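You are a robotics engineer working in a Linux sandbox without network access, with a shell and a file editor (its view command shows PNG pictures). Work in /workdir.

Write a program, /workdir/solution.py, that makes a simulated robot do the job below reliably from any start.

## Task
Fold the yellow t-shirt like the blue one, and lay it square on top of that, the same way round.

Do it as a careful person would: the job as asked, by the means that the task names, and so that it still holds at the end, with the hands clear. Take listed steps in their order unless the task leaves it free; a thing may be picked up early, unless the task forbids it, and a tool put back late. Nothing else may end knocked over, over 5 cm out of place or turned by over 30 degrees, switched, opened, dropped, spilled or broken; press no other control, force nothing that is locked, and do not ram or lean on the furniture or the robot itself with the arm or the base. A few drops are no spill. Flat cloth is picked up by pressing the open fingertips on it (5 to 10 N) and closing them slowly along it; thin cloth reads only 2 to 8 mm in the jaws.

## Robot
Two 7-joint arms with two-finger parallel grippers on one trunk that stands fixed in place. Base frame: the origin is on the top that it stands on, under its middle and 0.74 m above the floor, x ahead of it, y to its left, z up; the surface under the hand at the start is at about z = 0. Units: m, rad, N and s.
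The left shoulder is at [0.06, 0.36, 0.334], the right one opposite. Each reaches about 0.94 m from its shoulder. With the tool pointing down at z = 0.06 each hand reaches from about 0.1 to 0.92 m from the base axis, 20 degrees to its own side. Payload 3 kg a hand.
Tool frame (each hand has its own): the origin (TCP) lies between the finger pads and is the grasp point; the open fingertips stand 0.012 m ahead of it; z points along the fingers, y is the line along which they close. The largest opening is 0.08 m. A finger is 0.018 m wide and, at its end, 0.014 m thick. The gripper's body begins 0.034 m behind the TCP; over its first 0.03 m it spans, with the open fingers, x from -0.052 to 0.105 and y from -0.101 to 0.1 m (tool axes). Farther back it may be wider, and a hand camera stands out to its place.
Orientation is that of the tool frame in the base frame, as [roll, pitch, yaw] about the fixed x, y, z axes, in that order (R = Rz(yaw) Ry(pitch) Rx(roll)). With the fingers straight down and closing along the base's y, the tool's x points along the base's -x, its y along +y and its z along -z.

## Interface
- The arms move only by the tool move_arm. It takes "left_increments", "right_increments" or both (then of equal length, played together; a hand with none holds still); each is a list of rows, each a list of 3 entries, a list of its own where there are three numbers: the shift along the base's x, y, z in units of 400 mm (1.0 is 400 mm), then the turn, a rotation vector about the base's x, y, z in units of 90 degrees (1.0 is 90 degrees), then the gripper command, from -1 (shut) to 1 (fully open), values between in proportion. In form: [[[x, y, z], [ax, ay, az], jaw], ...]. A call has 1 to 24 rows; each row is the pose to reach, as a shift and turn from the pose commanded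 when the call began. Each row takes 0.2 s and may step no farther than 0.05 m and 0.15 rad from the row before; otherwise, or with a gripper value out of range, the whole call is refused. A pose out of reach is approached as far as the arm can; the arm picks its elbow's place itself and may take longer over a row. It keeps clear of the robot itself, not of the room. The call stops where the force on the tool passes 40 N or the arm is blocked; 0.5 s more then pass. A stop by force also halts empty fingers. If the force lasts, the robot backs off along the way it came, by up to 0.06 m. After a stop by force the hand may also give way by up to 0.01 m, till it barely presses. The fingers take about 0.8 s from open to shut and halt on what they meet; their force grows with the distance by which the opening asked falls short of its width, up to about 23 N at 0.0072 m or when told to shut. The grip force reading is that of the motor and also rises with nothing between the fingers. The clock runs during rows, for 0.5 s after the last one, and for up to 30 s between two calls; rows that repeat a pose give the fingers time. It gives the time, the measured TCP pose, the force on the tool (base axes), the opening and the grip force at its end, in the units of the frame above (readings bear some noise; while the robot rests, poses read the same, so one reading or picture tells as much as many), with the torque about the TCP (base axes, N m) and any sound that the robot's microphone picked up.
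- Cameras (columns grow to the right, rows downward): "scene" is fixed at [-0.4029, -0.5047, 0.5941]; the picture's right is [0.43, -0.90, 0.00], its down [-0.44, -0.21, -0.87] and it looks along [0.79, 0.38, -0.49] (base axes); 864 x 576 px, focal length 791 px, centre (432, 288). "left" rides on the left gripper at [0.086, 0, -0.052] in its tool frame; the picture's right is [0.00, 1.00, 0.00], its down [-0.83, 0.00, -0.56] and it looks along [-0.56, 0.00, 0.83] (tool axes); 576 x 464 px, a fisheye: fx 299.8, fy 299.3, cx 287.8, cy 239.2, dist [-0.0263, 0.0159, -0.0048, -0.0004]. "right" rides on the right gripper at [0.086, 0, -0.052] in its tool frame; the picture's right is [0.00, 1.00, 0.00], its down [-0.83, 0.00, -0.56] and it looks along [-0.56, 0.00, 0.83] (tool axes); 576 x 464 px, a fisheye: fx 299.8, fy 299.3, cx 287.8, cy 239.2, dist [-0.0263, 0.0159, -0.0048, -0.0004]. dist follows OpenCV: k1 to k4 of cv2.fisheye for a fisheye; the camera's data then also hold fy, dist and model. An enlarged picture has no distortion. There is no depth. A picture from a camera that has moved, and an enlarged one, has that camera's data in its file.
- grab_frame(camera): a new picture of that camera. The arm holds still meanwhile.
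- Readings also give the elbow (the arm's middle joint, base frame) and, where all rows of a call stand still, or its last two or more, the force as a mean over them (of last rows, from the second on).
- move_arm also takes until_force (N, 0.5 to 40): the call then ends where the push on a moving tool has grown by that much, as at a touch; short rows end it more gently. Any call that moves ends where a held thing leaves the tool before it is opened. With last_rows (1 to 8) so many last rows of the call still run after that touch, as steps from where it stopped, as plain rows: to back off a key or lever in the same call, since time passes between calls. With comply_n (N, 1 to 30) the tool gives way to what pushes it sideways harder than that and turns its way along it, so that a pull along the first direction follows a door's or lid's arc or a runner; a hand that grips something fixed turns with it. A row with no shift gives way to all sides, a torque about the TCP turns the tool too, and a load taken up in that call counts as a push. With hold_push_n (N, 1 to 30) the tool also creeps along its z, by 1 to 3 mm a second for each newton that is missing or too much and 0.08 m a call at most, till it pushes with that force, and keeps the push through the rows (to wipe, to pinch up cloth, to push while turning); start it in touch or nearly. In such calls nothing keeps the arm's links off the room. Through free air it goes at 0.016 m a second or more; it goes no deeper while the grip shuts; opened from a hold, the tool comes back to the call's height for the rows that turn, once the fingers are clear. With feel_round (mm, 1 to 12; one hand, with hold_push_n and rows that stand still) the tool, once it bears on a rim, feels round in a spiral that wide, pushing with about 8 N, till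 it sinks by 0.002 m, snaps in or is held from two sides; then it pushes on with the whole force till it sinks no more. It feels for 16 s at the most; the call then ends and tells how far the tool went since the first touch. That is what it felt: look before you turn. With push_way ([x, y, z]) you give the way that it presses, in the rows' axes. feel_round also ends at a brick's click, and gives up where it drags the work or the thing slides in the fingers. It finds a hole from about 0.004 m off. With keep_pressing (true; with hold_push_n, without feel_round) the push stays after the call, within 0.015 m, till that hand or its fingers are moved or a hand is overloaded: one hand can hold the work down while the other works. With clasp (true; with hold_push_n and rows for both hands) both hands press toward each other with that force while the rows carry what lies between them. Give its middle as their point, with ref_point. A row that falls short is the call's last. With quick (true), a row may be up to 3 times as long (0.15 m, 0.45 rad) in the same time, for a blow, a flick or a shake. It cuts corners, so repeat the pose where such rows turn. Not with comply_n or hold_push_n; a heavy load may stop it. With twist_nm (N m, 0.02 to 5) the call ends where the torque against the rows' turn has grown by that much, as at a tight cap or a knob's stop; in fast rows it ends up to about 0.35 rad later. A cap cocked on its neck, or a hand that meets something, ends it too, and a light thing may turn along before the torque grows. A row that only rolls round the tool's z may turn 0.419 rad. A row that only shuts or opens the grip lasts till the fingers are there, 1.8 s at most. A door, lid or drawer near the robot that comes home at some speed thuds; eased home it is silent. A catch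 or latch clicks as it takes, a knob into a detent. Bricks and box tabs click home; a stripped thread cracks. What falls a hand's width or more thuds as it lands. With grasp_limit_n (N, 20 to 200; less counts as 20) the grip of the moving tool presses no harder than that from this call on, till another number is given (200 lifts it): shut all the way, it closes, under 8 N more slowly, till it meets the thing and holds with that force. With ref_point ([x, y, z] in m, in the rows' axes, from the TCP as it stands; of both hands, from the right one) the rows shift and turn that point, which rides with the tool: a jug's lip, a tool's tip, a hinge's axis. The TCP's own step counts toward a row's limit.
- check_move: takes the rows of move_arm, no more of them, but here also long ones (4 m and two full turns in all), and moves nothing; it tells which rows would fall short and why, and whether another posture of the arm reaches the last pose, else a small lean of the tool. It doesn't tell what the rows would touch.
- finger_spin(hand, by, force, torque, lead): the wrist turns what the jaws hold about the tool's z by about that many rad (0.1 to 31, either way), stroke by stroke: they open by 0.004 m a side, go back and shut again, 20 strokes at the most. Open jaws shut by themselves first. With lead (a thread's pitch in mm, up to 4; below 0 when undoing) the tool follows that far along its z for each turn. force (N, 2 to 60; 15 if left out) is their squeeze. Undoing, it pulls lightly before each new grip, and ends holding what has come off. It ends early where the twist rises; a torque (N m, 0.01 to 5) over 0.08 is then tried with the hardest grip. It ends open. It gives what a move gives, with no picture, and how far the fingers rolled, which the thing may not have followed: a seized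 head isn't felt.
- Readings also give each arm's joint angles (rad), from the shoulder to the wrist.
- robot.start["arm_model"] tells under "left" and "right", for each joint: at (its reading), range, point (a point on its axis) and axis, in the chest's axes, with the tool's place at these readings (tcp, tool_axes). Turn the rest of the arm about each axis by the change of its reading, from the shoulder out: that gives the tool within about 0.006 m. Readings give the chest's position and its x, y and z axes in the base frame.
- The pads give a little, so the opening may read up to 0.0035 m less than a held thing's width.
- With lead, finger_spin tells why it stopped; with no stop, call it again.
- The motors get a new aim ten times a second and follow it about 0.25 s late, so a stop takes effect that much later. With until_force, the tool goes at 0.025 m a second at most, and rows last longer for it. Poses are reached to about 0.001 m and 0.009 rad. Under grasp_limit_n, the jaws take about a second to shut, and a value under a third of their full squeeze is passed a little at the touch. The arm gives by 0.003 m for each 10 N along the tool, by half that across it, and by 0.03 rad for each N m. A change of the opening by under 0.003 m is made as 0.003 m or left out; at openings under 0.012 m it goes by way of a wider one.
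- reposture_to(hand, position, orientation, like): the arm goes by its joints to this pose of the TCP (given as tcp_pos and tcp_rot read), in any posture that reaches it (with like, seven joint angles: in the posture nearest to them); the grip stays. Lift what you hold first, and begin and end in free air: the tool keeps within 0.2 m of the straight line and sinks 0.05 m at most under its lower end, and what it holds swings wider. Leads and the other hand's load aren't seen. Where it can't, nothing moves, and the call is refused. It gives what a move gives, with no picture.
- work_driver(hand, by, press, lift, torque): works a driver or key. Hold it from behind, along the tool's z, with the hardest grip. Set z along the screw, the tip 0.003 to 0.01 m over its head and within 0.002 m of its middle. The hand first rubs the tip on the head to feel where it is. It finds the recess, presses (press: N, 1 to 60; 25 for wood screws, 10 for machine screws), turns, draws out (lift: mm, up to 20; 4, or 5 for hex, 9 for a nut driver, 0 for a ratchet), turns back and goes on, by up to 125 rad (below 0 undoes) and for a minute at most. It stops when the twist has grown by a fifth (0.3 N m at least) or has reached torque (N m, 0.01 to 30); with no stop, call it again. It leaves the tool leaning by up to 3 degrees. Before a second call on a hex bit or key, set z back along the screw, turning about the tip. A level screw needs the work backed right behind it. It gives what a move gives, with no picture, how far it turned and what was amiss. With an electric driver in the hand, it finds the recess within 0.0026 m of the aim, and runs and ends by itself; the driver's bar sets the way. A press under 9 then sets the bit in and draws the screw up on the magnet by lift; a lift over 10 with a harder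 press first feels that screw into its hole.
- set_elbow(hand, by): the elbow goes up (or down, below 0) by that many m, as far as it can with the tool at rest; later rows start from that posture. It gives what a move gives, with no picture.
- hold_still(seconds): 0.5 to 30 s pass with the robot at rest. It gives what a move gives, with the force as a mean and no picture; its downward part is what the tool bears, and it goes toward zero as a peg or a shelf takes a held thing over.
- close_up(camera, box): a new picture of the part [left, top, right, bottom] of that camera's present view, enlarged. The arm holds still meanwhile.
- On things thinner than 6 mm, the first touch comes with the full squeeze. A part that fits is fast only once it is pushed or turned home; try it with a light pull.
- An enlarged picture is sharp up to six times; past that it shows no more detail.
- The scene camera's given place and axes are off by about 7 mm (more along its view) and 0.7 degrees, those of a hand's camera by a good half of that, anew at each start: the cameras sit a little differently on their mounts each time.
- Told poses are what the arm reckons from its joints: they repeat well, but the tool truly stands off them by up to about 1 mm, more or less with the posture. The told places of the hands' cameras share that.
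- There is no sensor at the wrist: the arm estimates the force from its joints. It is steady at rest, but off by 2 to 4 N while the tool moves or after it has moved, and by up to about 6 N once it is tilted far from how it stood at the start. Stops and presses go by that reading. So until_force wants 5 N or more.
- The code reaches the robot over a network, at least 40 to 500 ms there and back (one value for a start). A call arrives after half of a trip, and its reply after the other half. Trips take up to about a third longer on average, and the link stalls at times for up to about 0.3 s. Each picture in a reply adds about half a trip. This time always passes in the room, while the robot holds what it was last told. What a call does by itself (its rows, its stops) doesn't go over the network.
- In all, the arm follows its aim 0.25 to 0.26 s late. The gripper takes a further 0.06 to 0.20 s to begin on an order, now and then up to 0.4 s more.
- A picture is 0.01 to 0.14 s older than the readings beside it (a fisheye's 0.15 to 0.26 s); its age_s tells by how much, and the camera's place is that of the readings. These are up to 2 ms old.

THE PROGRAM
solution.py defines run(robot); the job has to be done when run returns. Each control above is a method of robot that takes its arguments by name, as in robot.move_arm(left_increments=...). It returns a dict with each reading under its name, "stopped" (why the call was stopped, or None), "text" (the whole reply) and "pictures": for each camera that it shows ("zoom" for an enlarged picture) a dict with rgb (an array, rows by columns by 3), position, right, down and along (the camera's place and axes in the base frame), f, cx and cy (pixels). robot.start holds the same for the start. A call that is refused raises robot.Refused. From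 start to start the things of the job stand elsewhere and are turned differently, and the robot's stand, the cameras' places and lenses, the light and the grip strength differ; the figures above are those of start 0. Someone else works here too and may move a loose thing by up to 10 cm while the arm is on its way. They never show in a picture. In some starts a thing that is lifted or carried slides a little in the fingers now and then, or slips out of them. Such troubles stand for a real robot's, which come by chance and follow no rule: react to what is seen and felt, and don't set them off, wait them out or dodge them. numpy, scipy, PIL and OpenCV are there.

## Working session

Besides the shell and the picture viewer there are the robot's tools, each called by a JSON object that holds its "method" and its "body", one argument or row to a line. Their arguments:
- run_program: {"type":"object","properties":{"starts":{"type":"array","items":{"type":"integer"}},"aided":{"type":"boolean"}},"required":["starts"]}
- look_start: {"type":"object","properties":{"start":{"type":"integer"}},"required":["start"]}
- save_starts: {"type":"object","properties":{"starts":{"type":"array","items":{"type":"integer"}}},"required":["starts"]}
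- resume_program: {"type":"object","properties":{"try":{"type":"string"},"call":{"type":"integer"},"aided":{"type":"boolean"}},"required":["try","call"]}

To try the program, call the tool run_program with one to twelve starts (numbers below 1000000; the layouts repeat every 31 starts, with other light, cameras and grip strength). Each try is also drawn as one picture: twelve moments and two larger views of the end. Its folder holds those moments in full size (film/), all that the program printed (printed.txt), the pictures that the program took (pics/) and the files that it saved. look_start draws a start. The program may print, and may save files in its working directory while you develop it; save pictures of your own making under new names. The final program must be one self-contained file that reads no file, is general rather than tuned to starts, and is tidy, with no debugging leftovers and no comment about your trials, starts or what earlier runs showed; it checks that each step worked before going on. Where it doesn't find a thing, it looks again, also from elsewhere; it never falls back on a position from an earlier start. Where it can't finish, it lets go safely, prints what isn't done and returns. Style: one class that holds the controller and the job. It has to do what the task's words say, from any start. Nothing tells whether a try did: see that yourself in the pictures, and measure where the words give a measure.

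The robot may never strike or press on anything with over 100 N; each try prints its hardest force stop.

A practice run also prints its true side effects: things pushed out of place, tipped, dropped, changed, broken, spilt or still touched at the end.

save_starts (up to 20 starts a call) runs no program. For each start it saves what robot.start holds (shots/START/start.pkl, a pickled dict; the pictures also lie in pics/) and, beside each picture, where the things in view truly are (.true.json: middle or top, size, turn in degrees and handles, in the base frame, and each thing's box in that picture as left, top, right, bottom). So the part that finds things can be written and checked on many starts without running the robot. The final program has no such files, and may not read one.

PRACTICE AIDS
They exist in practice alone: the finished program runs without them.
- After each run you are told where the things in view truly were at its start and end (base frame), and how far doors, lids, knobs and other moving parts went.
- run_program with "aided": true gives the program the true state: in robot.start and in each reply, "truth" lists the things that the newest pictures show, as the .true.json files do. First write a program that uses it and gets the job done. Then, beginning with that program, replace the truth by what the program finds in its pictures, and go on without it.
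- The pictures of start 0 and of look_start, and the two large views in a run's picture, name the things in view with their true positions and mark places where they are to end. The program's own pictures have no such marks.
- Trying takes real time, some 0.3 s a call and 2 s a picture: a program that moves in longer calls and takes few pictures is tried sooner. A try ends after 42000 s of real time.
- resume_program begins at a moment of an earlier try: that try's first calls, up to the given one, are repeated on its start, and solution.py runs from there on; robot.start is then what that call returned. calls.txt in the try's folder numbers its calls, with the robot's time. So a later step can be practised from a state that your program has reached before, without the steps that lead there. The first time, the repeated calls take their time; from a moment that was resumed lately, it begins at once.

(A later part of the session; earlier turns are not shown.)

```bash
cd /workdir; diff tmp/src_022/40_job.py src/40_job.py | head -300
```

```text
98,99c98,99
<                     cloth = [(0, left) for left in (-span / 2, -0.1, 0, 0.1, span / 2)] + [(0.23, -0.1), (0.23, 0.1)]
<                     spot = self.find_spot(span, cloth, [(0.26, 0)])
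---
>                     cloth = [(0, left, 0) for left in np.linspace(-span, span, 5) / 2]
>                     spot = self.find_spot(span, 0.29, cloth + [(0.23, -0.1, -0.03), (0.23, 0.1, -0.03)], [(0.26, 0)])
101c101
<                     self.shirt_at = spot[0] + 0.1 * along(spot[1])
---
>                     self.shirt_at = spot.middle + 0.1 * along(spot.heading)
111c111
<         neck = max((1, -1), key=lambda neck: -abs(self.side_spot(neck)[0][1] + 0.2 * neck))
---
>         neck = min((1, -1), key=lambda neck: self.side_spot(neck).cost)
130,131c130,131
<         body = [(outward, neck * left) for outward in (0, 0.22) for left in (-0.19, -0.1, 0, 0.1, 0.2)]
<         return self.find_spot(0.35, body + [(0.3, neck * 0.11)])
---
>         cloth = [(outward, neck * left, -0.03) for outward in (0, 0.245) for left in (-0.197, -0.09, 0.02, 0.12, 0.22)]
>         return self.find_spot(0.37, 0.335, cloth + [(0.335, neck * 0.118, 0.03)], [(0.015, neck * 0.19)])
133,136c133,134
<     def turn_over(self, shoulder, hem, span=None):
<         """Lift the shirt by a shoulder and the hem on that side, and trail it down with that side nearest.
< 
<         Without a span, the distance for the hands is found by feel."""
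---
>     def turn_over(self, shoulder, hem):
>         """Lift the shirt by a shoulder and the hem on that side, and trail it down with that side nearest."""
141,142c139,140
<         turn = wrap(spot[1] + np.pi / 2 - heading(apart))
<         way = self.laying(spot, span or min(np.linalg.norm(apart), 0.34), 0.3 if span else 0.34, turn)
---
>         turn = wrap(spot.heading + np.pi / 2 - heading(apart))
>         way = self.laying(spot, min(np.linalg.norm(apart), 0.34), 0.34, turn)
145,151c143,148
<         route = self.take((grips, way))
<         if span:
<             self.set_down(route)
<         else:
<             self.follow({h: poses[:2] for h, poses in route.items()})
<             self.lay(spot, self.stretch(), 0.34)
<         self.shirt_at = spot[0] + 0.13 * along(spot[1])
---
>         self.follow({h: poses[:2] for h, poses in self.take((grips, way)).items()})
>         span = self.stretch()
>         if not 0.33 < span < 0.42:
>             raise Mess("the hands do not hold one side of the shirt")
>         self.lay(spot, span, 0.34)
>         self.shirt_at = spot.middle + 0.13 * along(spot.heading)
154c151
<         return Grip(self.within(mask, lie.collar + [0.045, 0.103] @ lie.frame, 0.012), lie.frame[1], 0.04, anchored=False)
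---
>         return Grip(self.within(mask, lie.collar + [0.05, 0.11] @ lie.frame, 0.012), lie.frame[1], 0.04, anchored=False)
163c160
<             if lie.error > 0.012 or abs(lie.shape[4]) > 0.6 or lie.shape[5] < 0.6:
---
>             if lie.error > 0.011:
168c165
<             if neck * self.side_spot(neck)[0][1] < 0.11:
---
>             if self.side_spot(neck).cost < self.side_spot(-neck).cost + 0.02:
182c179
<             near_top, near_hem, _, far_hem, near_length, far_length, _, _ = lie.shape
---
>             near_top, near_hem, far_pit, far_hem, near_length, far_length, _, _ = lie.shape
184c181
<             if lie.error > 0.014:
---
>             if lie.error > 0.016 or near_top + far_pit < 0.17:
187c184
<             if clean and front < 0.62 and 0.075 < near_top < 0.112 and 0.2 < near_hem + far_hem < 0.255:
---
>             if clean and front < 0.5 and 0.075 < near_top < 0.112 and 0.2 < near_hem + far_hem < 0.27:
192d188
<             span = np.clip(np.linalg.norm(shoulder.place - hem), 0.345, 0.36) + 0.005 if clean else None
194c190
<             self.turn_over(shoulder, Grip(hem, out, 0.04, anchored=False), span)
---
>             self.turn_over(shoulder, Grip(hem, out, 0.04, anchored=False))
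204c200
<         top = lie.collar + [0.03, np.clip(WIDTHS[0] - lie.shape[0], 0.085, 0.1)] @ lie.frame
---
>         top = lie.collar + [0.03, np.clip(WIDTHS[0] - lie.shape[0], 0.097, 0.11)] @ lie.frame
235,236c231,232
<             grip = Grip(self.within(mask, tip - 0.011 * out, 0.008), out, 0.032)
<             held = grip.place - 0.016 * out
---
>             grip = Grip(self.within(mask, tip - 0.007 * out, 0.006), out, 0.026)
>             held = grip.place - 0.013 * out
242a239,264
>     def fold_places(self):
>         """Middles and levels for the fold, best first: on the pile, a little off it for an arm's sake, on the table."""
>         near = HANDS[int(self.pile.middle[1] < 0)]
>         away = unit(self.pile.middle - self.shoulder(near))
>         middles = np.column_stack([np.full(25, 0.38), np.linspace(-0.24, 0.24, 25)])
>         rooms = [self.room_at(self.rim_of(self.pile._replace(middle=middle))).min() for middle in middles]
>         free = middles[np.argmax(np.minimum(rooms, 0.06) - 0.05 * np.abs(middles[:, 1] - 0.2 * self.pile.middle[1]))]
>         shifts = (0.0, 0.025) if np.linalg.norm(self.pile.middle - self.shoulder(OTHER[near])) < 0.94 else ()
>         return [(self.pile.middle + shift * away, PILE_TOP + 0.002) for shift in shifts] + [(free, 0.0)]
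> 
>     def doubling(self, start, collar, half, above, below, middle, level):
>         """A hand's way that lifts the strip by a shoulder, turns its front to the fold's side, trails it down hem
>         first and doubles it back.
> 
>         The hand is half to the left of start, above from the collar's tips and below from the hem."""
>         turn = wrap(self.pile.heading + np.pi - collar)
>         free = np.array([0.4, np.clip(middle[1], -0.08, 0.08)])
>         way = [(*(start + share * (free - start) + half * along(collar + np.pi / 2 + part * turn)), height, part * turn)
>                for share, height, part in ((0, 0.1, 0), (0.25, 0.42, 0), (0.65, 0.49, 0.5), (1, 0.5, 0.9))]
>         top = COLLAR_END + FOLD_END - above
>         hem = 2 * top + BEND - below
>         stations = [(hem, below + 0.05), (hem, below + 0.005), (hem + 0.05, below - 0.03), (top + 0.02, top + 0.01),
>                     (top - 0.05, 0.85 * top), (0.06, 0.085), (0.015, 0.035), (0.0, 0.018)]
>         return self.and_off(way + [(*(middle + axes_of(self.pile.heading) @ [COLLAR_END - above - back, -half]),
>                                     level + TIP + height, turn) for back, height in stations])
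> 
244c266,267
<         """Carry the strip's shoulders over to its hem, having drawn it in till both hands reach that far."""
---
>         """Pinch the strip's shoulders and lay it down doubled, on the pile if both hands reach that."""
>         self.pile = self.find_pile(self.close_look(self.pile.middle)) or self.pile
246,286c269,294
<         out = along(strip.heading)
<         across = left_of(out) * np.sign(-out[1])
<         depth, side = MAP[mask] @ out, MAP[mask] @ across
<         last, first = np.percentile(depth, [1, 99.8])
<         lines = np.percentile(side[np.abs(depth - first + 0.06) < 0.015], [1, 99]) + [0.02, -0.02]
<         shoulders = [depth[np.abs(side - line) < 0.006].max() for line in lines]
<         hem_ends = np.percentile(side[depth < last + 0.05], [1, 99])
<         hem = last * out + hem_ends.mean() * across
<         near, options = HANDS[int(hem[1] < 0)], []
<         for limit, hands in product((0.27, 0.21), ((OTHER[near], near), (near, OTHER[near]))):
<             pull = max(abs(hem[1]) - limit, 0.0) / abs(out[1])
<             fold, grips, ways = (first + last) / 2 + pull - 0.009, {}, {}
<             for h, line, shoulder in zip(hands, lines, shoulders):
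<                 grips[h] = Grip((shoulder - 0.012) * out + line * across, out, 0.036, 0.002)
<                 radius = shoulder - 0.028 + pull - fold
<                 stations = [(radius - 0.7 * pull - 0.015, 0.075, 0), (radius - 0.045, 0.13, 0)]
<                 stations += [(c * radius, 0.03 + s * radius, (1 - c) / 2)
<                              for c, s in ((-0.1, 0.86), (-0.55, 0.58), (-0.9, 0.2), (-1.0, 0.0))]
<                 ways[h] = self.and_off([(*((fold + ahead) * out + (line + share * (hem_ends.mean() - lines.mean())) * across),
<                                          height, 0) for ahead, height, share in stations])
<             options.append((grips, ways))
<         self.trace("half", hem=hem, length=first - last, points=[g.place for g in grips.values()])
<         route = self.take(*options)
<         hem += ((sum(route[h][-2, :2] - ways[h][-2, :2] for h in HANDS) / 2) @ out + pull) * out
<         self.follow({h: poses[:3] for h, poses in route.items()}, 0.03)
<         shift = self.hem_shift(OTHER[near], hem, out, np.ptp(hem_ends))
<         self.put({h: poses[3:] + np.outer([0.6, 1, 1, 1], np.r_[shift, np.zeros(5)]) for h, poses in route.items()})
<         self.shirt_at, self.collar = hem + 0.1 * out, heading(-out)
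< 
<     def hem_shift(self, hand, hem, out, width):
<         """How far the middle of the strip's hem lies from where it is expected."""
<         view = self.top_view(self.photo(hand), 0.004)
<         ahead, aside = ((MAP[self.yellow(view)] - hem) @ axes_of(heading(out))).T
<         near = (np.abs(ahead) < 0.09) & (np.abs(aside) < 0.14)
<         if near.sum() < 300:
<             return np.zeros(2)
<         end = np.percentile(ahead[near], 3)
<         sides = np.percentile(aside[near & (ahead < end + 0.05)], [1, 99])
<         shift = np.clip([end, sides.mean() * (abs(np.ptp(sides) - width) < 0.02)], -0.04, 0.04)
<         self.trace("hem", view=view, end=end, sides=sides, width=width, points=[hem, hem + axes_of(heading(out)) @ shift])
<         return axes_of(heading(out)) @ shift
---
>         axes = axes_of(strip.heading)
>         depth, side = (MAP[mask] @ axes).T
>         hem, collar = np.percentile(depth, [1, 99.8])
>         lines = np.percentile(side[np.abs(depth - collar + 0.06) < 0.015], [1, 99]) + [0.014, -0.014]
>         ends = np.array([depth[np.abs(side - line) < 0.006].max() for line in lines])
>         inner = ends.min() - 0.025
>         hands = HANDS[::int(np.sign(np.cos(self.pile.heading)))]
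>         grips = {h: Grip(axes @ [inner + gap / 2, line], axes[:, 0], gap, 0.002, roll=0.1)
>                  for h, line, gap in zip(hands, lines, ends - inner + 0.008)}
>         ways = [{h: self.doubling(axes @ [inner, lines.mean()], strip.heading, half, collar - inner, inner - hem, *place)
>                  for h, half in zip(hands, lines - lines.mean())} for place in self.fold_places()]
>         self.trace("half", length=collar - hem, top=collar - inner, ends=collar - ends, span=np.ptp(lines), points=[g.place for g in grips.values()])
>         route = self.take(*((grips, way) for way in ways), easy=8.0)
>         self.collar = self.pile.heading
>         self.shirt_at = np.mean([route[h][-2, :2] for h in HANDS], 0) - (COLLAR_END - collar + inner) * along(self.collar)
>         self.trace("folding", off=self.shirt_at - self.pile.middle, pile=np.hstack(self.pile), end=np.array([route[h][-2, 3:6] for h in HANDS]).ravel())
>         self.follow({h: poses[:4] for h, poses in route.items()}, 0.035)
>         self.trace("film")
>         self.follow({h: poses[4:5] for h, poses in route.items()}, 0.025)
>         self.robot.hold_still(seconds=0.5)
>         self.trace("film")
>         if not all(self.holds(h) for h in HANDS):
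>             raise Mess("a shoulder slipped from the fingers")
>         self.follow({h: poses[5:8] for h, poses in route.items()}, 0.022)
>         self.trace("film")
>         self.put({h: poses[8:] for h, poses in route.items()}, 0.022)
339c347,349
<         """Slide the folded shirt up to the pile and draw it on, corner first."""
---
>         """Slide the folded shirt up to the pile and draw it on, corner first, unless it lies there."""
>         if self.beyond(self.pile, self.shirt_at) < 0:
>             return
363c373
<             if np.linalg.norm(shift) < 0.009 and abs(turn) < 0.07:
---
>             if np.linalg.norm(shift) < 0.014 and abs(turn) < 0.08:
```

```bash
cd /workdir && cat dev/devbase.py dev/e12.py dev/build.sh dev/lg.sh dev/m.py dev/dryall.sh; ls dev tmp runs | head -150
```

```text
import os, time, pickle


class Dev(ShirtFolder):
    def __init__(self, robot):
        self.t0 = time.time()
        self.S = int(os.getcwd().split('start')[-1].split('_')[0]) if 'start' in os.getcwd() else 0
        self.tee = None
        self.nshot = 0
        super().__init__(robot)
        for h in HANDS:
            if robot.start[h + '_width'] < 0.02:
                self.opening[h] = 0.0
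        self.read(robot.start)

    def trace(self, *words, **things):
        np.set_printoptions(precision=3, suppress=True, linewidth=250)
        s = self.state
        view, pts, lines = things.pop('view', None), things.pop('points', ()), things.pop('lines', ())
        if view is not None:
            self.view = view
        if words[0] == 'look':
            self.photo(things.pop('hand'))
            return
        if words[0] == 'film':
            for c in HANDS + ('scene',):
                self.photo(c)
            words = ('state', 'film')
        if words[0] == 'view':
            self.shot_y = self.shirt_at[1]
            return
        if words[0] in ('tip', 'hem'):
            self.shot_y = pts[0][1]
        if words[0] in ('stages', 'folding'):
            self.late = True
        if words[0] in ('spot', 'pile', 'floor', 'fits') and not getattr(self, 'verbose', False):
            return
        if view is not None or len(pts) or len(lines):
            self.shot(words[0], self.view, pts, lines)
        if words and words[0] in ('pinched', 'state', 'hanging'):
            words += tuple(f"{h[0]}:{self.pose[h][:6]} F{s[h+'_ft_force']} w={s[h+'_width']} q={np.round(s[h+'_joint angles'],1).tolist()}" for h in HANDS)
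        with open('log.txt', 'a') as f:
            print(f"{s['time']:6.1f} {time.time()-self.t0:5.0f}", *words, *(f"{k}={np.round(v,3) if isinstance(v,(float,np.floating,np.ndarray)) else v}" for k, v in things.items()), file=f)

    def photo(self, hand):
        r = self.robot.grab_frame(camera=hand)
        self.state = dict(self.state, time=r.get('time', self.state['time']))
        for t in r.get('truth', []):
            if 'yellow' in t['name']:
                self.tee = t
                if t.get('own_corners') == getattr(self, 'last_corners', None):
                    continue
                self.last_corners = t.get('own_corners')
                c = np.array(t['own_corners']); a, b = c[1] - c[0], np.array(t['neck']) - c[0]
                self.trace(f'<{hand}>', 'cross', round(a[0] * b[1] - a[1] * b[0], 3), t.get('own_corners'), 'neck', t.get('neck'), 'open', t.get('lies_open'), 'top', t['top_z'], {k: v for k, v in t.items() if k not in ('name', 'centre', 'corners', 'top_z', 'own_corners', 'lies_open', 'neck', 'box')} or '')
            elif 'folded' in t['name'] and getattr(self, 'late', False):
                self.trace('   ', t['name'], t['centre'], {k: v for k, v in t.items() if 'deg' in k or 'turn' in k or 'yaw' in k})
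        return r['pictures'][hand]

    def send(self, rows, **options):
        r = super().send(rows, **options)
        if r['stopped']:
            self.trace('STOP', r['stopped'][:140])
        return r

    def ease(self, route, stiffness, rounds):
        r = super().ease(route, stiffness, rounds)
        if r[2] > 0.008 and rounds > 2:
            ch = {h: np.vstack([self.pose[h], p]) for h, p in r[0].items()}
            n = len(next(iter(ch.values()))) - 1
            f = self.faults({h: self.spread(c, np.full(n, 8))[None] for h, c in ch.items()})[0].reshape(n, 8, -1).max(1)
            names = [h[0] + '.' + k for h in HANDS if h in ch for k in 'joint lag wrist wall mast foot table self'.split()] + ['arms']
            self.trace('  faults', [(int(i), names[j], round(float(f[i, j]), 3)) for i, j in zip(*np.nonzero(f > 0.006))], {h: np.round(p[[0, -1], :6], 2).tolist() for h, p in r[0].items()})
        return r

    def shot(self, tag, view, pts=(), lines=()):
        im = np.ascontiguousarray(view[::-1, ::-1])
        px = lambda p: (int(round((MAP[0, -1, 1] - p[1]) / CELL)), int(round((MAP[-1, 0, 0] - p[0]) / CELL)))
        for x in np.arange(0.1, 0.71, 0.1):
            for y in np.arange(-0.9, 0.91, 0.1):
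                cv2.circle(im, px((x, y)), 1 if abs(y) > .01 else 2, (255, 255, 255), -1)
        for i, p in enumerate(pts):
            cv2.circle(im, px(p), 3, [(255, 0, 0), (0, 255, 0), (0, 0, 255), (255, 0, 255), (0, 255, 255)][i % 5], -1)
        for l in lines:
            cv2.polylines(im, [np.array([px(p) for p in l])], True, (0, 255, 255), 1)
        c = px((0, getattr(self, 'shot_y', -0.35)))[0]
        self.nshot += 1
        cv2.imwrite(f'v{self.nshot:02d}_{tag}.png', im[40:-10, max(c - 210, 0):c + 210, ::-1])


class Enough(Exception):
    pass


class Timed(Dev):
    def shake_out(self):
        if self.state['time'] > 230:
            raise Enough
        super().shake_out()


def run(robot):
    x = Timed(robot)
    try:
        x.work(3)
    except Enough:
        x.trace('enough')
    x.park()
    for h in HANDS:
        x.photo(h)
#!/bin/sh
# build.sh [experiment.py]: core for offline tests, and solution.py
cd /workdir; cat src/[0-9]*.py > tmp/core.py
[ -n "$1" ] && cat tmp/core.py dev/devbase.py "$1" > solution.py && python -m py_compile solution.py
true
#!/bin/sh
# lg.sh RUN START... : short log
r=$1; shift
for s in "$@"; do echo "=== $s"; grep -v " plan \| press \|faults\|pinched\|hanging\|<left>\|<right>\|folded .* t-shirt" /workdir/runs/${r}_start$s/log.txt | sed 's/ l:\[.*q=\[[^]]*\]//' | cut -c1-${W:-200} | grep -v "^ *[0-9.]* *[0-9]* \(tip\|grips\|fold\|state\)$"; done
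import sys; sys.path.insert(0,'/workdir/dev')
from vis import *
# usage: m.py out cols width patterns...
out, cols, w = sys.argv[1], int(sys.argv[2]), int(sys.argv[3])
fs = [f for p in sys.argv[4:] for f in sorted(glob.glob(p)) if '/000_' not in f]
save(out, montage(fs, cols, w, [f.split('/')[1].split('_')[1][5:] + ' ' + os.path.basename(f)[:-4] for f in fs]))
#!/bin/sh
# dryall.sh script STARTS...
cd /workdir; export OMP_NUM_THREADS=1 OPENBLAS_NUM_THREADS=1; s=$1; shift
echo ${@:-$(seq 0 30)} | tr ' ' '\n' | xargs -P 2 -n 1 python dev/$s.py 2>&1 | sort -n | grep -v '^ \?[0-9]*$'
dev:
base.py
build.sh
devbase.py
dry.py
dryall.py
dryall.sh
dryearly.py
e1.py
e10.py
e11.py
e12.py
e13.py
e2.py
e3.py
e4.py
e5.py
e6.py
e7.py
e8.py
e9.py
fits.py
held.py
kin.py
lg.sh
lies.py
m.py
mock.py
presses.py
synth.py
synth2.py
vis.py

runs:
002_start1
004_start7
005_start0
005_start1
005_start10
005_start11
005_start2
005_start3
005_start4
005_start5
005_start6
005_start7
005_start8
005_start9
006_start12
006_start13
006_start14
006_start15
006_start16
006_start17
006_start18
006_start19
006_start20
006_start21
007_start22
007_start23
007_start24
007_start25
007_start26
007_start27
007_start28
007_start29
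007_start30
008_start7
009_start16
009_start17
009_start18
009_start30
009_start5
009_start9
010_start16
010_start17
011_start16
011_start17
011_start18
011_start30
011_start5
011_start9
012_start16
012_start17
012_start28
012_start30
012_start5
012_start9
013_start16
014_start17
015_start5
016_start17
017_start17
018_start17
019_start17
020_start17
021_start0
021_start14
021_start17
021_start26
021_start28
021_start8
022_start110
022_start141
022_start17
022_start172
022_start48
022_start79
023_start12
023_start13
023_start24
023_start3
023_start5
023_start9

tmp:
a.png
a.txt
b.png
b.txt
c.png
c1.py
c2.py
core.py
d1.txt
d2.txt
dry_start0
dry_start1
dry_start10
dry_start11
dry_start12
dry_start13
dry_start14
dry_start15
dry_start16
dry_start17
dry_start18
dry_start19
dry_start2
dry_start20
dry_start21
dry_start22
dry_start23
dry_start24
dry_start25
dry_start26
dry_start27
dry_start28
dry_start29
dry_start3
```

```bash
cd /workdir && ls runs/021_start8 runs/021_start8/film; W=260 dev/lg.sh 021 8; cat dev/mock.py dev/dryall.py dev/dryearly.py
```

```text
runs/021_start8:
calls.txt
film
film.png
log.txt
pics
printed.txt
solution.py
v01_tip.png
v02_tip.png
v03_slanting.png
v04_tip.png
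v05_slanting.png
v06_lie.png
v07_grips.png
v08_lie.png
v09_fold.png
v10_strip.png
v11_strip.png
v12_half.png
v13_hem.png
v14_strip.png

runs/021_start8/film:
00_0s.png
01_18s.png
02_37s.png
03_58s.png
04_80s.png
05_106s.png
06_141s.png
07_173s.png
08_208s.png
09_247s.png
10_299s.png
11_339s.png
=== 8
   3.2     4 survey table=[ 0.51  -0.832  0.578] walls=[-0.215  1.    -0.852  0.598] pile=[ 0.261  0.115 -2.915  0.201  0.169] shirt=[ 0.23  -0.124]
  22.6   122 state length=0.378
  40.6   350 state length=0.5
  65.9   578 STOP stopped in row 6 (left hand): the force on the tool changed by as much as was asked; the commanded pose now lies on the row's line, as far a
  65.9   578 state span=0.505
  79.6   663 survey table=[ 0.512 -0.83   0.574] walls=[-0.213  1.    -0.85   0.594] pile=[ 0.262  0.114 -2.916  0.2    0.169] shirt=[ 0.348 -0.321]
  79.6   665 slanting shape=[ 0.438  0.152  0.116 -0.252 -0.075  1.243] error=0.006
  96.4   698 STOP stopped in row 1 (right hand): the force on the tool passed its limit at 54 N (the readings are from after the stop); the commanded pose is 
  98.0   710 STOP stopped in row 1 (right hand): the force on the tool passed its limit at 40 N (the readings are from after the stop); the commanded pose is 
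 113.1   808 state length=0.5
 141.2  1020 STOP stopped in row 8 (left hand): the force on the tool changed by as much as was asked; the commanded pose now lies on the row's line, as far a
 141.2  1020 state span=0.545
 160.9  1152 survey table=[ 0.512 -0.832  0.574] walls=[-0.213  1.    -0.852  0.594] pile=[ 0.263  0.113 -2.914  0.2    0.169] shirt=[ 0.337 -0.292]
 165.0  1157 slanting shape=[ 0.437  0.126  0.07  -0.238 -0.153  1.116] error=0.007
 180.6  1211 STOP stopped in row 1 (right hand): the force on the tool passed its limit at 80 N (the readings are from after the stop); the commanded pose is 
 188.7  1296 STOP stopped in row 4 (left hand): the force on the tool changed by as much as was asked; the commanded pose now lies on the row's line, as far a
 188.7  1296 state span=0.409
 200.8  1379 lie shape=[0.1   0.1   0.157 0.116 0.401 0.398 0.108 0.297] error=0.008 front=0.859
 222.8  1506 STOP stopped in row 5 (left hand): the force on the tool changed by as much as was asked; the commanded pose now lies on the row's line, as far a
 222.8  1506 state span=0.411
 234.5  1591 lie shape=[0.089 0.081 0.159 0.156 0.433 0.434 0.085 0.452] error=0.002 front=0.187
 265.9  1753 strip box=[ 0.33  -0.364  1.657  0.423  0.169] over=0.019
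 287.3  1854 strip box=[ 0.321 -0.364  1.736  0.421  0.163] over=0.008
 287.3  1854 half hem=[ 0.351 -0.57 ] length=0.424
 316.9  1985 hem end=-0.033 sides=[-0.066  0.1  ] width=0.161
 319.6  2010 STOP stopped in row 11 (left hand): the arm was blocked (arm near the other arm); the commanded pose is now the measured one
 319.6  2010 state TROUBLE fold_in_half stopped in row 11 (left hand): the arm was blocked (arm near the other arm); the commanded pose is now the measured one
 336.4  2047 strip box=[ 0.273 -0.152  1.704  0.207  0.183] over=0.009
 336.4  2047 state TROUBLE fold_in_half the shirt's sides are not folded in neatly
 336.4  2047 enough
"""offline stand-in for the robot: kinematics only"""
import sys, pickle; sys.path.insert(0,'/workdir/dev')
import numpy as np, kin
from scipy.spatial.transform import Rotation as Rot
class Mock:
    class Refused(Exception): pass
    def __init__(s, start):
        s.n = start
        s.start = pickle.load(open(f'/workdir/shots/{start}/start.pkl','rb'))
        s.q = {h: np.array(s.start[h+'_joint angles'])[None] for h in ('left','right')}; s.t = 0; s.hist=[]
    def reply(s):
        r = dict(stopped=None, time=s.t, text='')
        for h, sd in (('left',1),('right',-1)):
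            _,_,t,R = kin.fk(s.q[h], sd)
            r[h+'_tcp_pos']=t[0].tolist(); r[h+'_tcp_rot']=Rot.from_matrix(R[0]).as_euler('xyz').tolist(); r[h+'_joint angles']=s.q[h][0].tolist()
            r[h+'_width']=0.004; r[h+'_ft_force']=[0,0,max(0,(0.018-t[0][2])*3000)]; r[h+'_grip_force']=20
        return r
    def move_arm(s, **kw):
        for h, sd in (('left',1),('right',-1)):
            rows = kw.get(h+'_increments')
            if not rows: continue
            _,_,t,R = kin.fk(s.q[h], sd); last=(np.zeros(3),Rot.identity())
            for sh, tu, j in rows:
                sh=np.array(sh)*.4; tu=Rot.from_rotvec(np.array(tu)*np.pi/2)
                assert np.linalg.norm(sh-last[0])<=(.15 if kw.get('quick') else .05) and (tu*last[1].inv()).magnitude()<=(.45 if kw.get('quick') else .15), 'step'
                last=(sh,tu)
                p=t[0]+sh
                if kw.get('until_force'): p[2]=max(p[2],0.014)
                s.q[h]=kin.ik(s.q[h],sd,p,tu.as_matrix()@R[0])
            n=len(rows)
        s.t += .2*n+.7
        return s.reply()
    def reposture_to(s, hand, position, orientation, like):
        s.q[hand]=kin.ik(np.array(like,float), 1 if hand=='left' else -1, np.array(position), Rot.from_euler('xyz',orientation).as_matrix(), it=20); s.t+=2
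        return s.reply()
    def hold_still(s, seconds): s.t+=seconds; return s.reply()
    def grab_frame(s, camera):
        import glob, vis
        d = glob.glob(f'/workdir/runs/00[567]_start{s.n}/pics/')[0]
        p = vis.load(d + {'left': '002_left.png', 'right': '003_right.png', 'scene': '000_scene.png'}[camera])
        return dict(pictures={camera: p}, time=s.t, truth=s.truth)
    def close_up(s, camera, box):
        r = s.grab_frame(camera); r['pictures']['zoom'] = r['pictures'][camera]; return r
    truth = [dict(name='yellow', own_corners=[[.25,-.6,0],[.48,-.55,0],[.48,-.2,0],[.1,-.3,0]], neck=[.3,-.18,0], top_z=0.01)]
"""kinematic dry run of the late stages on every layout with synthetic masks"""
import sys, os, time; sys.path[:0]=['/workdir/dev','/workdir']
import numpy as np, cv2
import solution as so; from mock import Mock
from solution import *
def poly(c):
    m=np.zeros(MAP.shape[:2],np.uint8); cv2.fillPoly(m,[np.round(((np.array(c)-MAP[0,0])/CELL)[:,::-1]).astype(np.int32)],1); return m>0
class S(Dev):
    def shot(s,*a,**k): pass
    def look(s,height=0):
        s.park(MAP[s.mask].mean(0)); s.shirt_at=MAP[s.mask].mean(0); s.view=None; return None,s.mask
    def neckline(s,*a): return 0.1,np.zeros(2)
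    def slide(s,box,goal,level,push):
        super().slide(box,goal,level,push); s.mask=poly(s.rim_of(goal))
    def ease(s,route,st,rounds):
        r=super().ease(route,st,rounds)
        return r
    def follow(s,route,step=0.045):
        for p in route.values():
            low=p[p[:,2]<0.12]
            if len(low): s.tilt=max(getattr(s,'tilt',0),np.abs(low[:,4:6]).max())
        super().follow(route,step)
    def plan(s,*a,**k):
        s.cost,r=super().plan(*a,**k); return s.cost,r
    def clear(s,options,*a,**k):
        s.seen=[]
        try: r=super().clear(options,*a,**k)
        except NoWay: s.noway+=1; raise
        c,w=min(q for q in s.seen if q[1]<.02); s.note+=f' {c:.1f}'; s.worst=max(s.worst,w); s.top=max(getattr(s,'top',0),c); return r
    def trace(s,*w,**k):
        if w[0]=='plan': s.seen.append((k['cost'],k['worst']))
        if w[0]=='film': return
        if w[0]=='folding': s.note+=f" off {np.linalg.norm(k['off']):.3f} end {np.round(k['end'],1).tolist()} c {[round(float(c),1) for c,_ in s.seen]}"
        if w[0]=='stages': s.note+=f" st{np.round(k['best'][0],2).tolist()}"
        k.pop('view',None); super().trace(*w,**k)
only=os.environ.get('ONLY','')
for n in map(int,sys.argv[1:]):
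    d=f'/workdir/tmp/dry_start{n}'; os.makedirs(d,exist_ok=True); os.chdir(d)
    if os.path.exists('log.txt'): os.remove('log.txt')
    x=S(Mock(n)); x.noway=x.worst=0; x.note=''; x.survey()
    necks=sorted((k for k in (1,-1) if x.side_spot(k).cost<x.side_spot(-k).cost+.02),key=lambda k:x.side_spot(k).cost)
    line=f'{n:2d}'
    neck=(necks or [1])[int(os.environ.get('NECK',0))]; (mid,ang,_)=x.side_spot(neck)
    out=along(ang); down=-neck*left_of(out); fr=np.array([down,out]); collar=mid-0.233*down+0.095*out
    flat=np.array([(0.425,-.095),(0.425,.15),*x.far_sleeve(.15,0,1),(0.028,-.095)])
    x.mask=poly(collar+flat@fr)&(MAP[...,0]<x.table[0]+.015)
    def step(name,f):
        global line
        x.noway=x.worst=x.tilt=x.top=0; x.note=''; t=time.time()
        if only and name not in only: return True
        try: f(); ok=''
        except Trouble as e: ok=' FAIL '+str(e)
        line+=f" | {name}{x.note} cost {x.top:.1f} worst {x.worst*1e3:.0f} tilt {x.tilt:.2f} noway {x.noway} {time.time()-t:.0f}s{ok}" if (ok or x.noway or x.worst>.009 or x.tilt>.55 or name=='half') else ''
        x.opening={h:.04 for h in HANDS}; x.read(x.robot.reply())
        return not ok
    step('side',x.fold_side)
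    x.collar=heading(-down)
    x.mask=poly(collar+np.array([(0.42,-.09),(0.42,.09),(.028,.092),*COLLAR,(.028,-.095)])@fr)
    step('half',x.fold_in_half)
    if only and 'half' not in only: x.shirt_at=collar+.31*down; x.shirt_at[1]=np.clip(x.shirt_at[1],-.21,.21); x.collar=heading(down)
    x.mask=poly(x.rim_of(Box(x.shirt_at,x.collar,.215,.185)))
    step('stack',x.stack)
    x.collar=x.collar if abs(wrap(x.collar-x.pile.heading))<1 else x.pile.heading+.3
    x.mask=poly(x.rim_of(Box(x.pile.middle+[.01,.01],x.collar,.215,.185)))
    def sq():
        box,_=x.inspect(PILE_TOP); t=wrap(x.pile.heading-box.heading); x.slide(box,x.pile._replace(heading=x.pile.heading+np.clip(t,-.2,.2)),.046,4.5); x.park()
    step('square',sq)
    print(line,flush=True)
"""kinematic dry run of the early stages with synthetic masks"""
import sys, os, time; sys.path[:0]=['/workdir/dev','/workdir']
import numpy as np, cv2
import solution as so; from mock import Mock
from solution import *
def poly(c):
    m=np.zeros(MAP.shape[:2],np.uint8); cv2.fillPoly(m,[np.round(((np.array(c)-MAP[0,0])/CELL)[:,::-1]).astype(np.int32)],1); return m>0
class S(Dev):
    mask=None
    def shot(s,*a,**k): pass
    def look(s,height=0):
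        if s.mask is None:
            s.park(); pictures={h:s.photo(h) for h in HANDS}
            m=s.yellow(np.where(MAP[..., 1:] > 0, *(s.top_view(pictures[h], 0.01) for h in HANDS)))
        else: m=s.mask
        s.park(MAP[m].mean(0)); s.shirt_at=MAP[m].mean(0); s.view=None; return None,m
    def hang_length(s,hand):
        s.nh=getattr(s,'nh',0)+1; s.fake=poly(s.free_spot()+np.array([[-.03,-.05*SIDE[hand]],[.03,0],[.05,.2*SIDE[hand]],[-.05,.2*SIDE[hand]]]))
        return [.33,.45,.47][min(s.nh-1,2)]
    def yellow(s,im):
        f=getattr(s,'fake',None); s.fake=None
        return f if f is not None else super().yellow(im)
    def stretch(s):
        try: super().stretch()
        except Trouble: pass
        return s.span
    def plan(s,*a,**k):
        s.cost,r=super().plan(*a,**k); return s.cost,r
    def clear(s,options,*a,**k):
        s.seen=[]
        try: r=super().clear(options,*a,**k)
        except NoWay: s.noway+=1; raise
        c,w=min(q for q in s.seen if q[1]<.02); s.worst=max(s.worst,w); s.top=max(getattr(s,'top',0),c); return r
    def trace(s,*w,**k):
        if w[0]=='plan': s.seen.append((k['cost'],k['worst']))
        k.pop('view',None); super().trace(*w,**k)
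    def lay(s,spot,span,depth):
        s.spot=spot; super().lay(spot,span,depth)
for n in map(int,sys.argv[1:]):
    d=f'/workdir/tmp/dry_start{n}'; os.makedirs(d,exist_ok=True); os.chdir(d)
    if os.path.exists('log.txt'): os.remove('log.txt')
    x=S(Mock(n)); x.view=None; line=f'{n:2d}'
    def step(name,f):
        global line
        x.noway=x.worst=x.top=0; t=time.time()
        try: f(); ok=''
        except Trouble as e: ok=' FAIL '+str(e)
        line+=f" | {name} cost {x.top:.1f} worst {x.worst*1e3:.0f} noway {x.noway} {time.time()-t:.0f}s{ok}"
        x.opening={h:.04 for h in HANDS}; x.read(x.robot.reply())
        return not ok
    x.span=.48
    if step('shake',x.shake_out):
      mid,ang,_=x.spot
      for side in (1,-1):
        c=np.array([(LENGTH,ARMPIT[1]), *x.far_sleeve(ARMPIT[1],0,1), SHOULDER_SEAM*[1,-1], (.12,-.21)])
        fr=axes_of(ang-side*(np.pi/2+.85)).T*[[1],[side]]
        c=c@fr; c+=mid-(c[0]+c[-1])/2
        x.mask=poly(c)&(MAP[...,0]<x.table[0]+.015); x.span=.37; x.shirt_at=mid
        calls=[]
        def hoh(hand,from_corner): calls.append(1); raise Trouble('(flip)')
        x.hand_over_hand=hoh
        x.survey=lambda: x.park()
        step(f'open{side}',x.open_out)
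    print(line,flush=True)
```

View /workdir/start0/pics/000_scene.png

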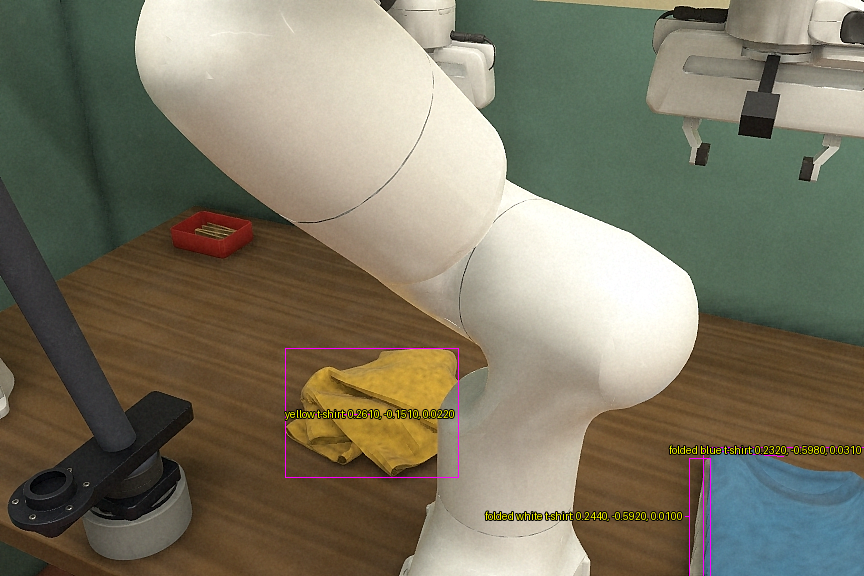

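```bash
cd /workdir && ls runs/021_start8/pics | tail -30 | tr '\n' ' '; python dev/m.py tmp/a.png 3 520 'runs/021_start8/v0[89]*' 'runs/021_start8/v1*'; grep -n "" runs/021_start8/calls.txt | tail -42 | cut -c1-150
```

```text
107_right.json 107_right.png 108_zoom.json 108_zoom.png 123_right.json 123_right.png 124_zoom.json 124_zoom.png 136_right.json 136_right.png 137_zoom.json 137_zoom.png 147_right.json 147_right.png 148_zoom.json 148_zoom.png 158_left.json 158_left.png 164_right.json 164_right.png 165_zoom.json 165_zoom.png 169_right.json 169_right.png 170_zoom.json 170_zoom.png 172_left.json 172_left.png 173_right.json 173_right.png 99:99 245.0 s move_arm
100:100 245.9 s move_arm
101:101 246.9 s move_arm
102:102 253.8 s move_arm
103:103 256.2 s move_arm
104:104 258.3 s move_arm
105:105 264.0 s move_arm
106:106 265.9 s reposture_to
107:107 265.9 s grab_frame
108:108 266.0 s close_up
109:109 270.6 s move_arm
110:110 274.1 s move_arm
111:111 275.0 s move_arm
112:112 277.0 s move_arm
113:113 278.4 s move_arm
114:114 280.3 s move_arm
115:115 285.3 s move_arm
116:116 287.3 s reposture_to
117:117 287.4 s grab_frame
118:118 287.5 s close_up
119:119 299.3 s move_arm
120:120 304.6 s move_arm
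121:121 307.9 s move_arm
122:122 308.9 s move_arm
123:123 309.9 s move_arm
124:124 311.9 s move_arm
125:125 316.9 s move_arm
126:126 316.9 s grab_frame
127:127 319.6 s move_arm
128:128 320.8 s move_arm
129:129 321.9 s move_arm
130:130 327.3 s move_arm
131:131 331.4 s move_arm
132:132 331.4 s grab_frame
133:133 331.6 s close_up
134:134 333.8 s move_arm
135:135 336.4 s reposture_to
136:136 336.4 s grab_frame
137:137 336.6 s close_up
138:138 338.6 s move_arm
139:139 338.7 s grab_frame
140:140 338.8 s grab_frame
```

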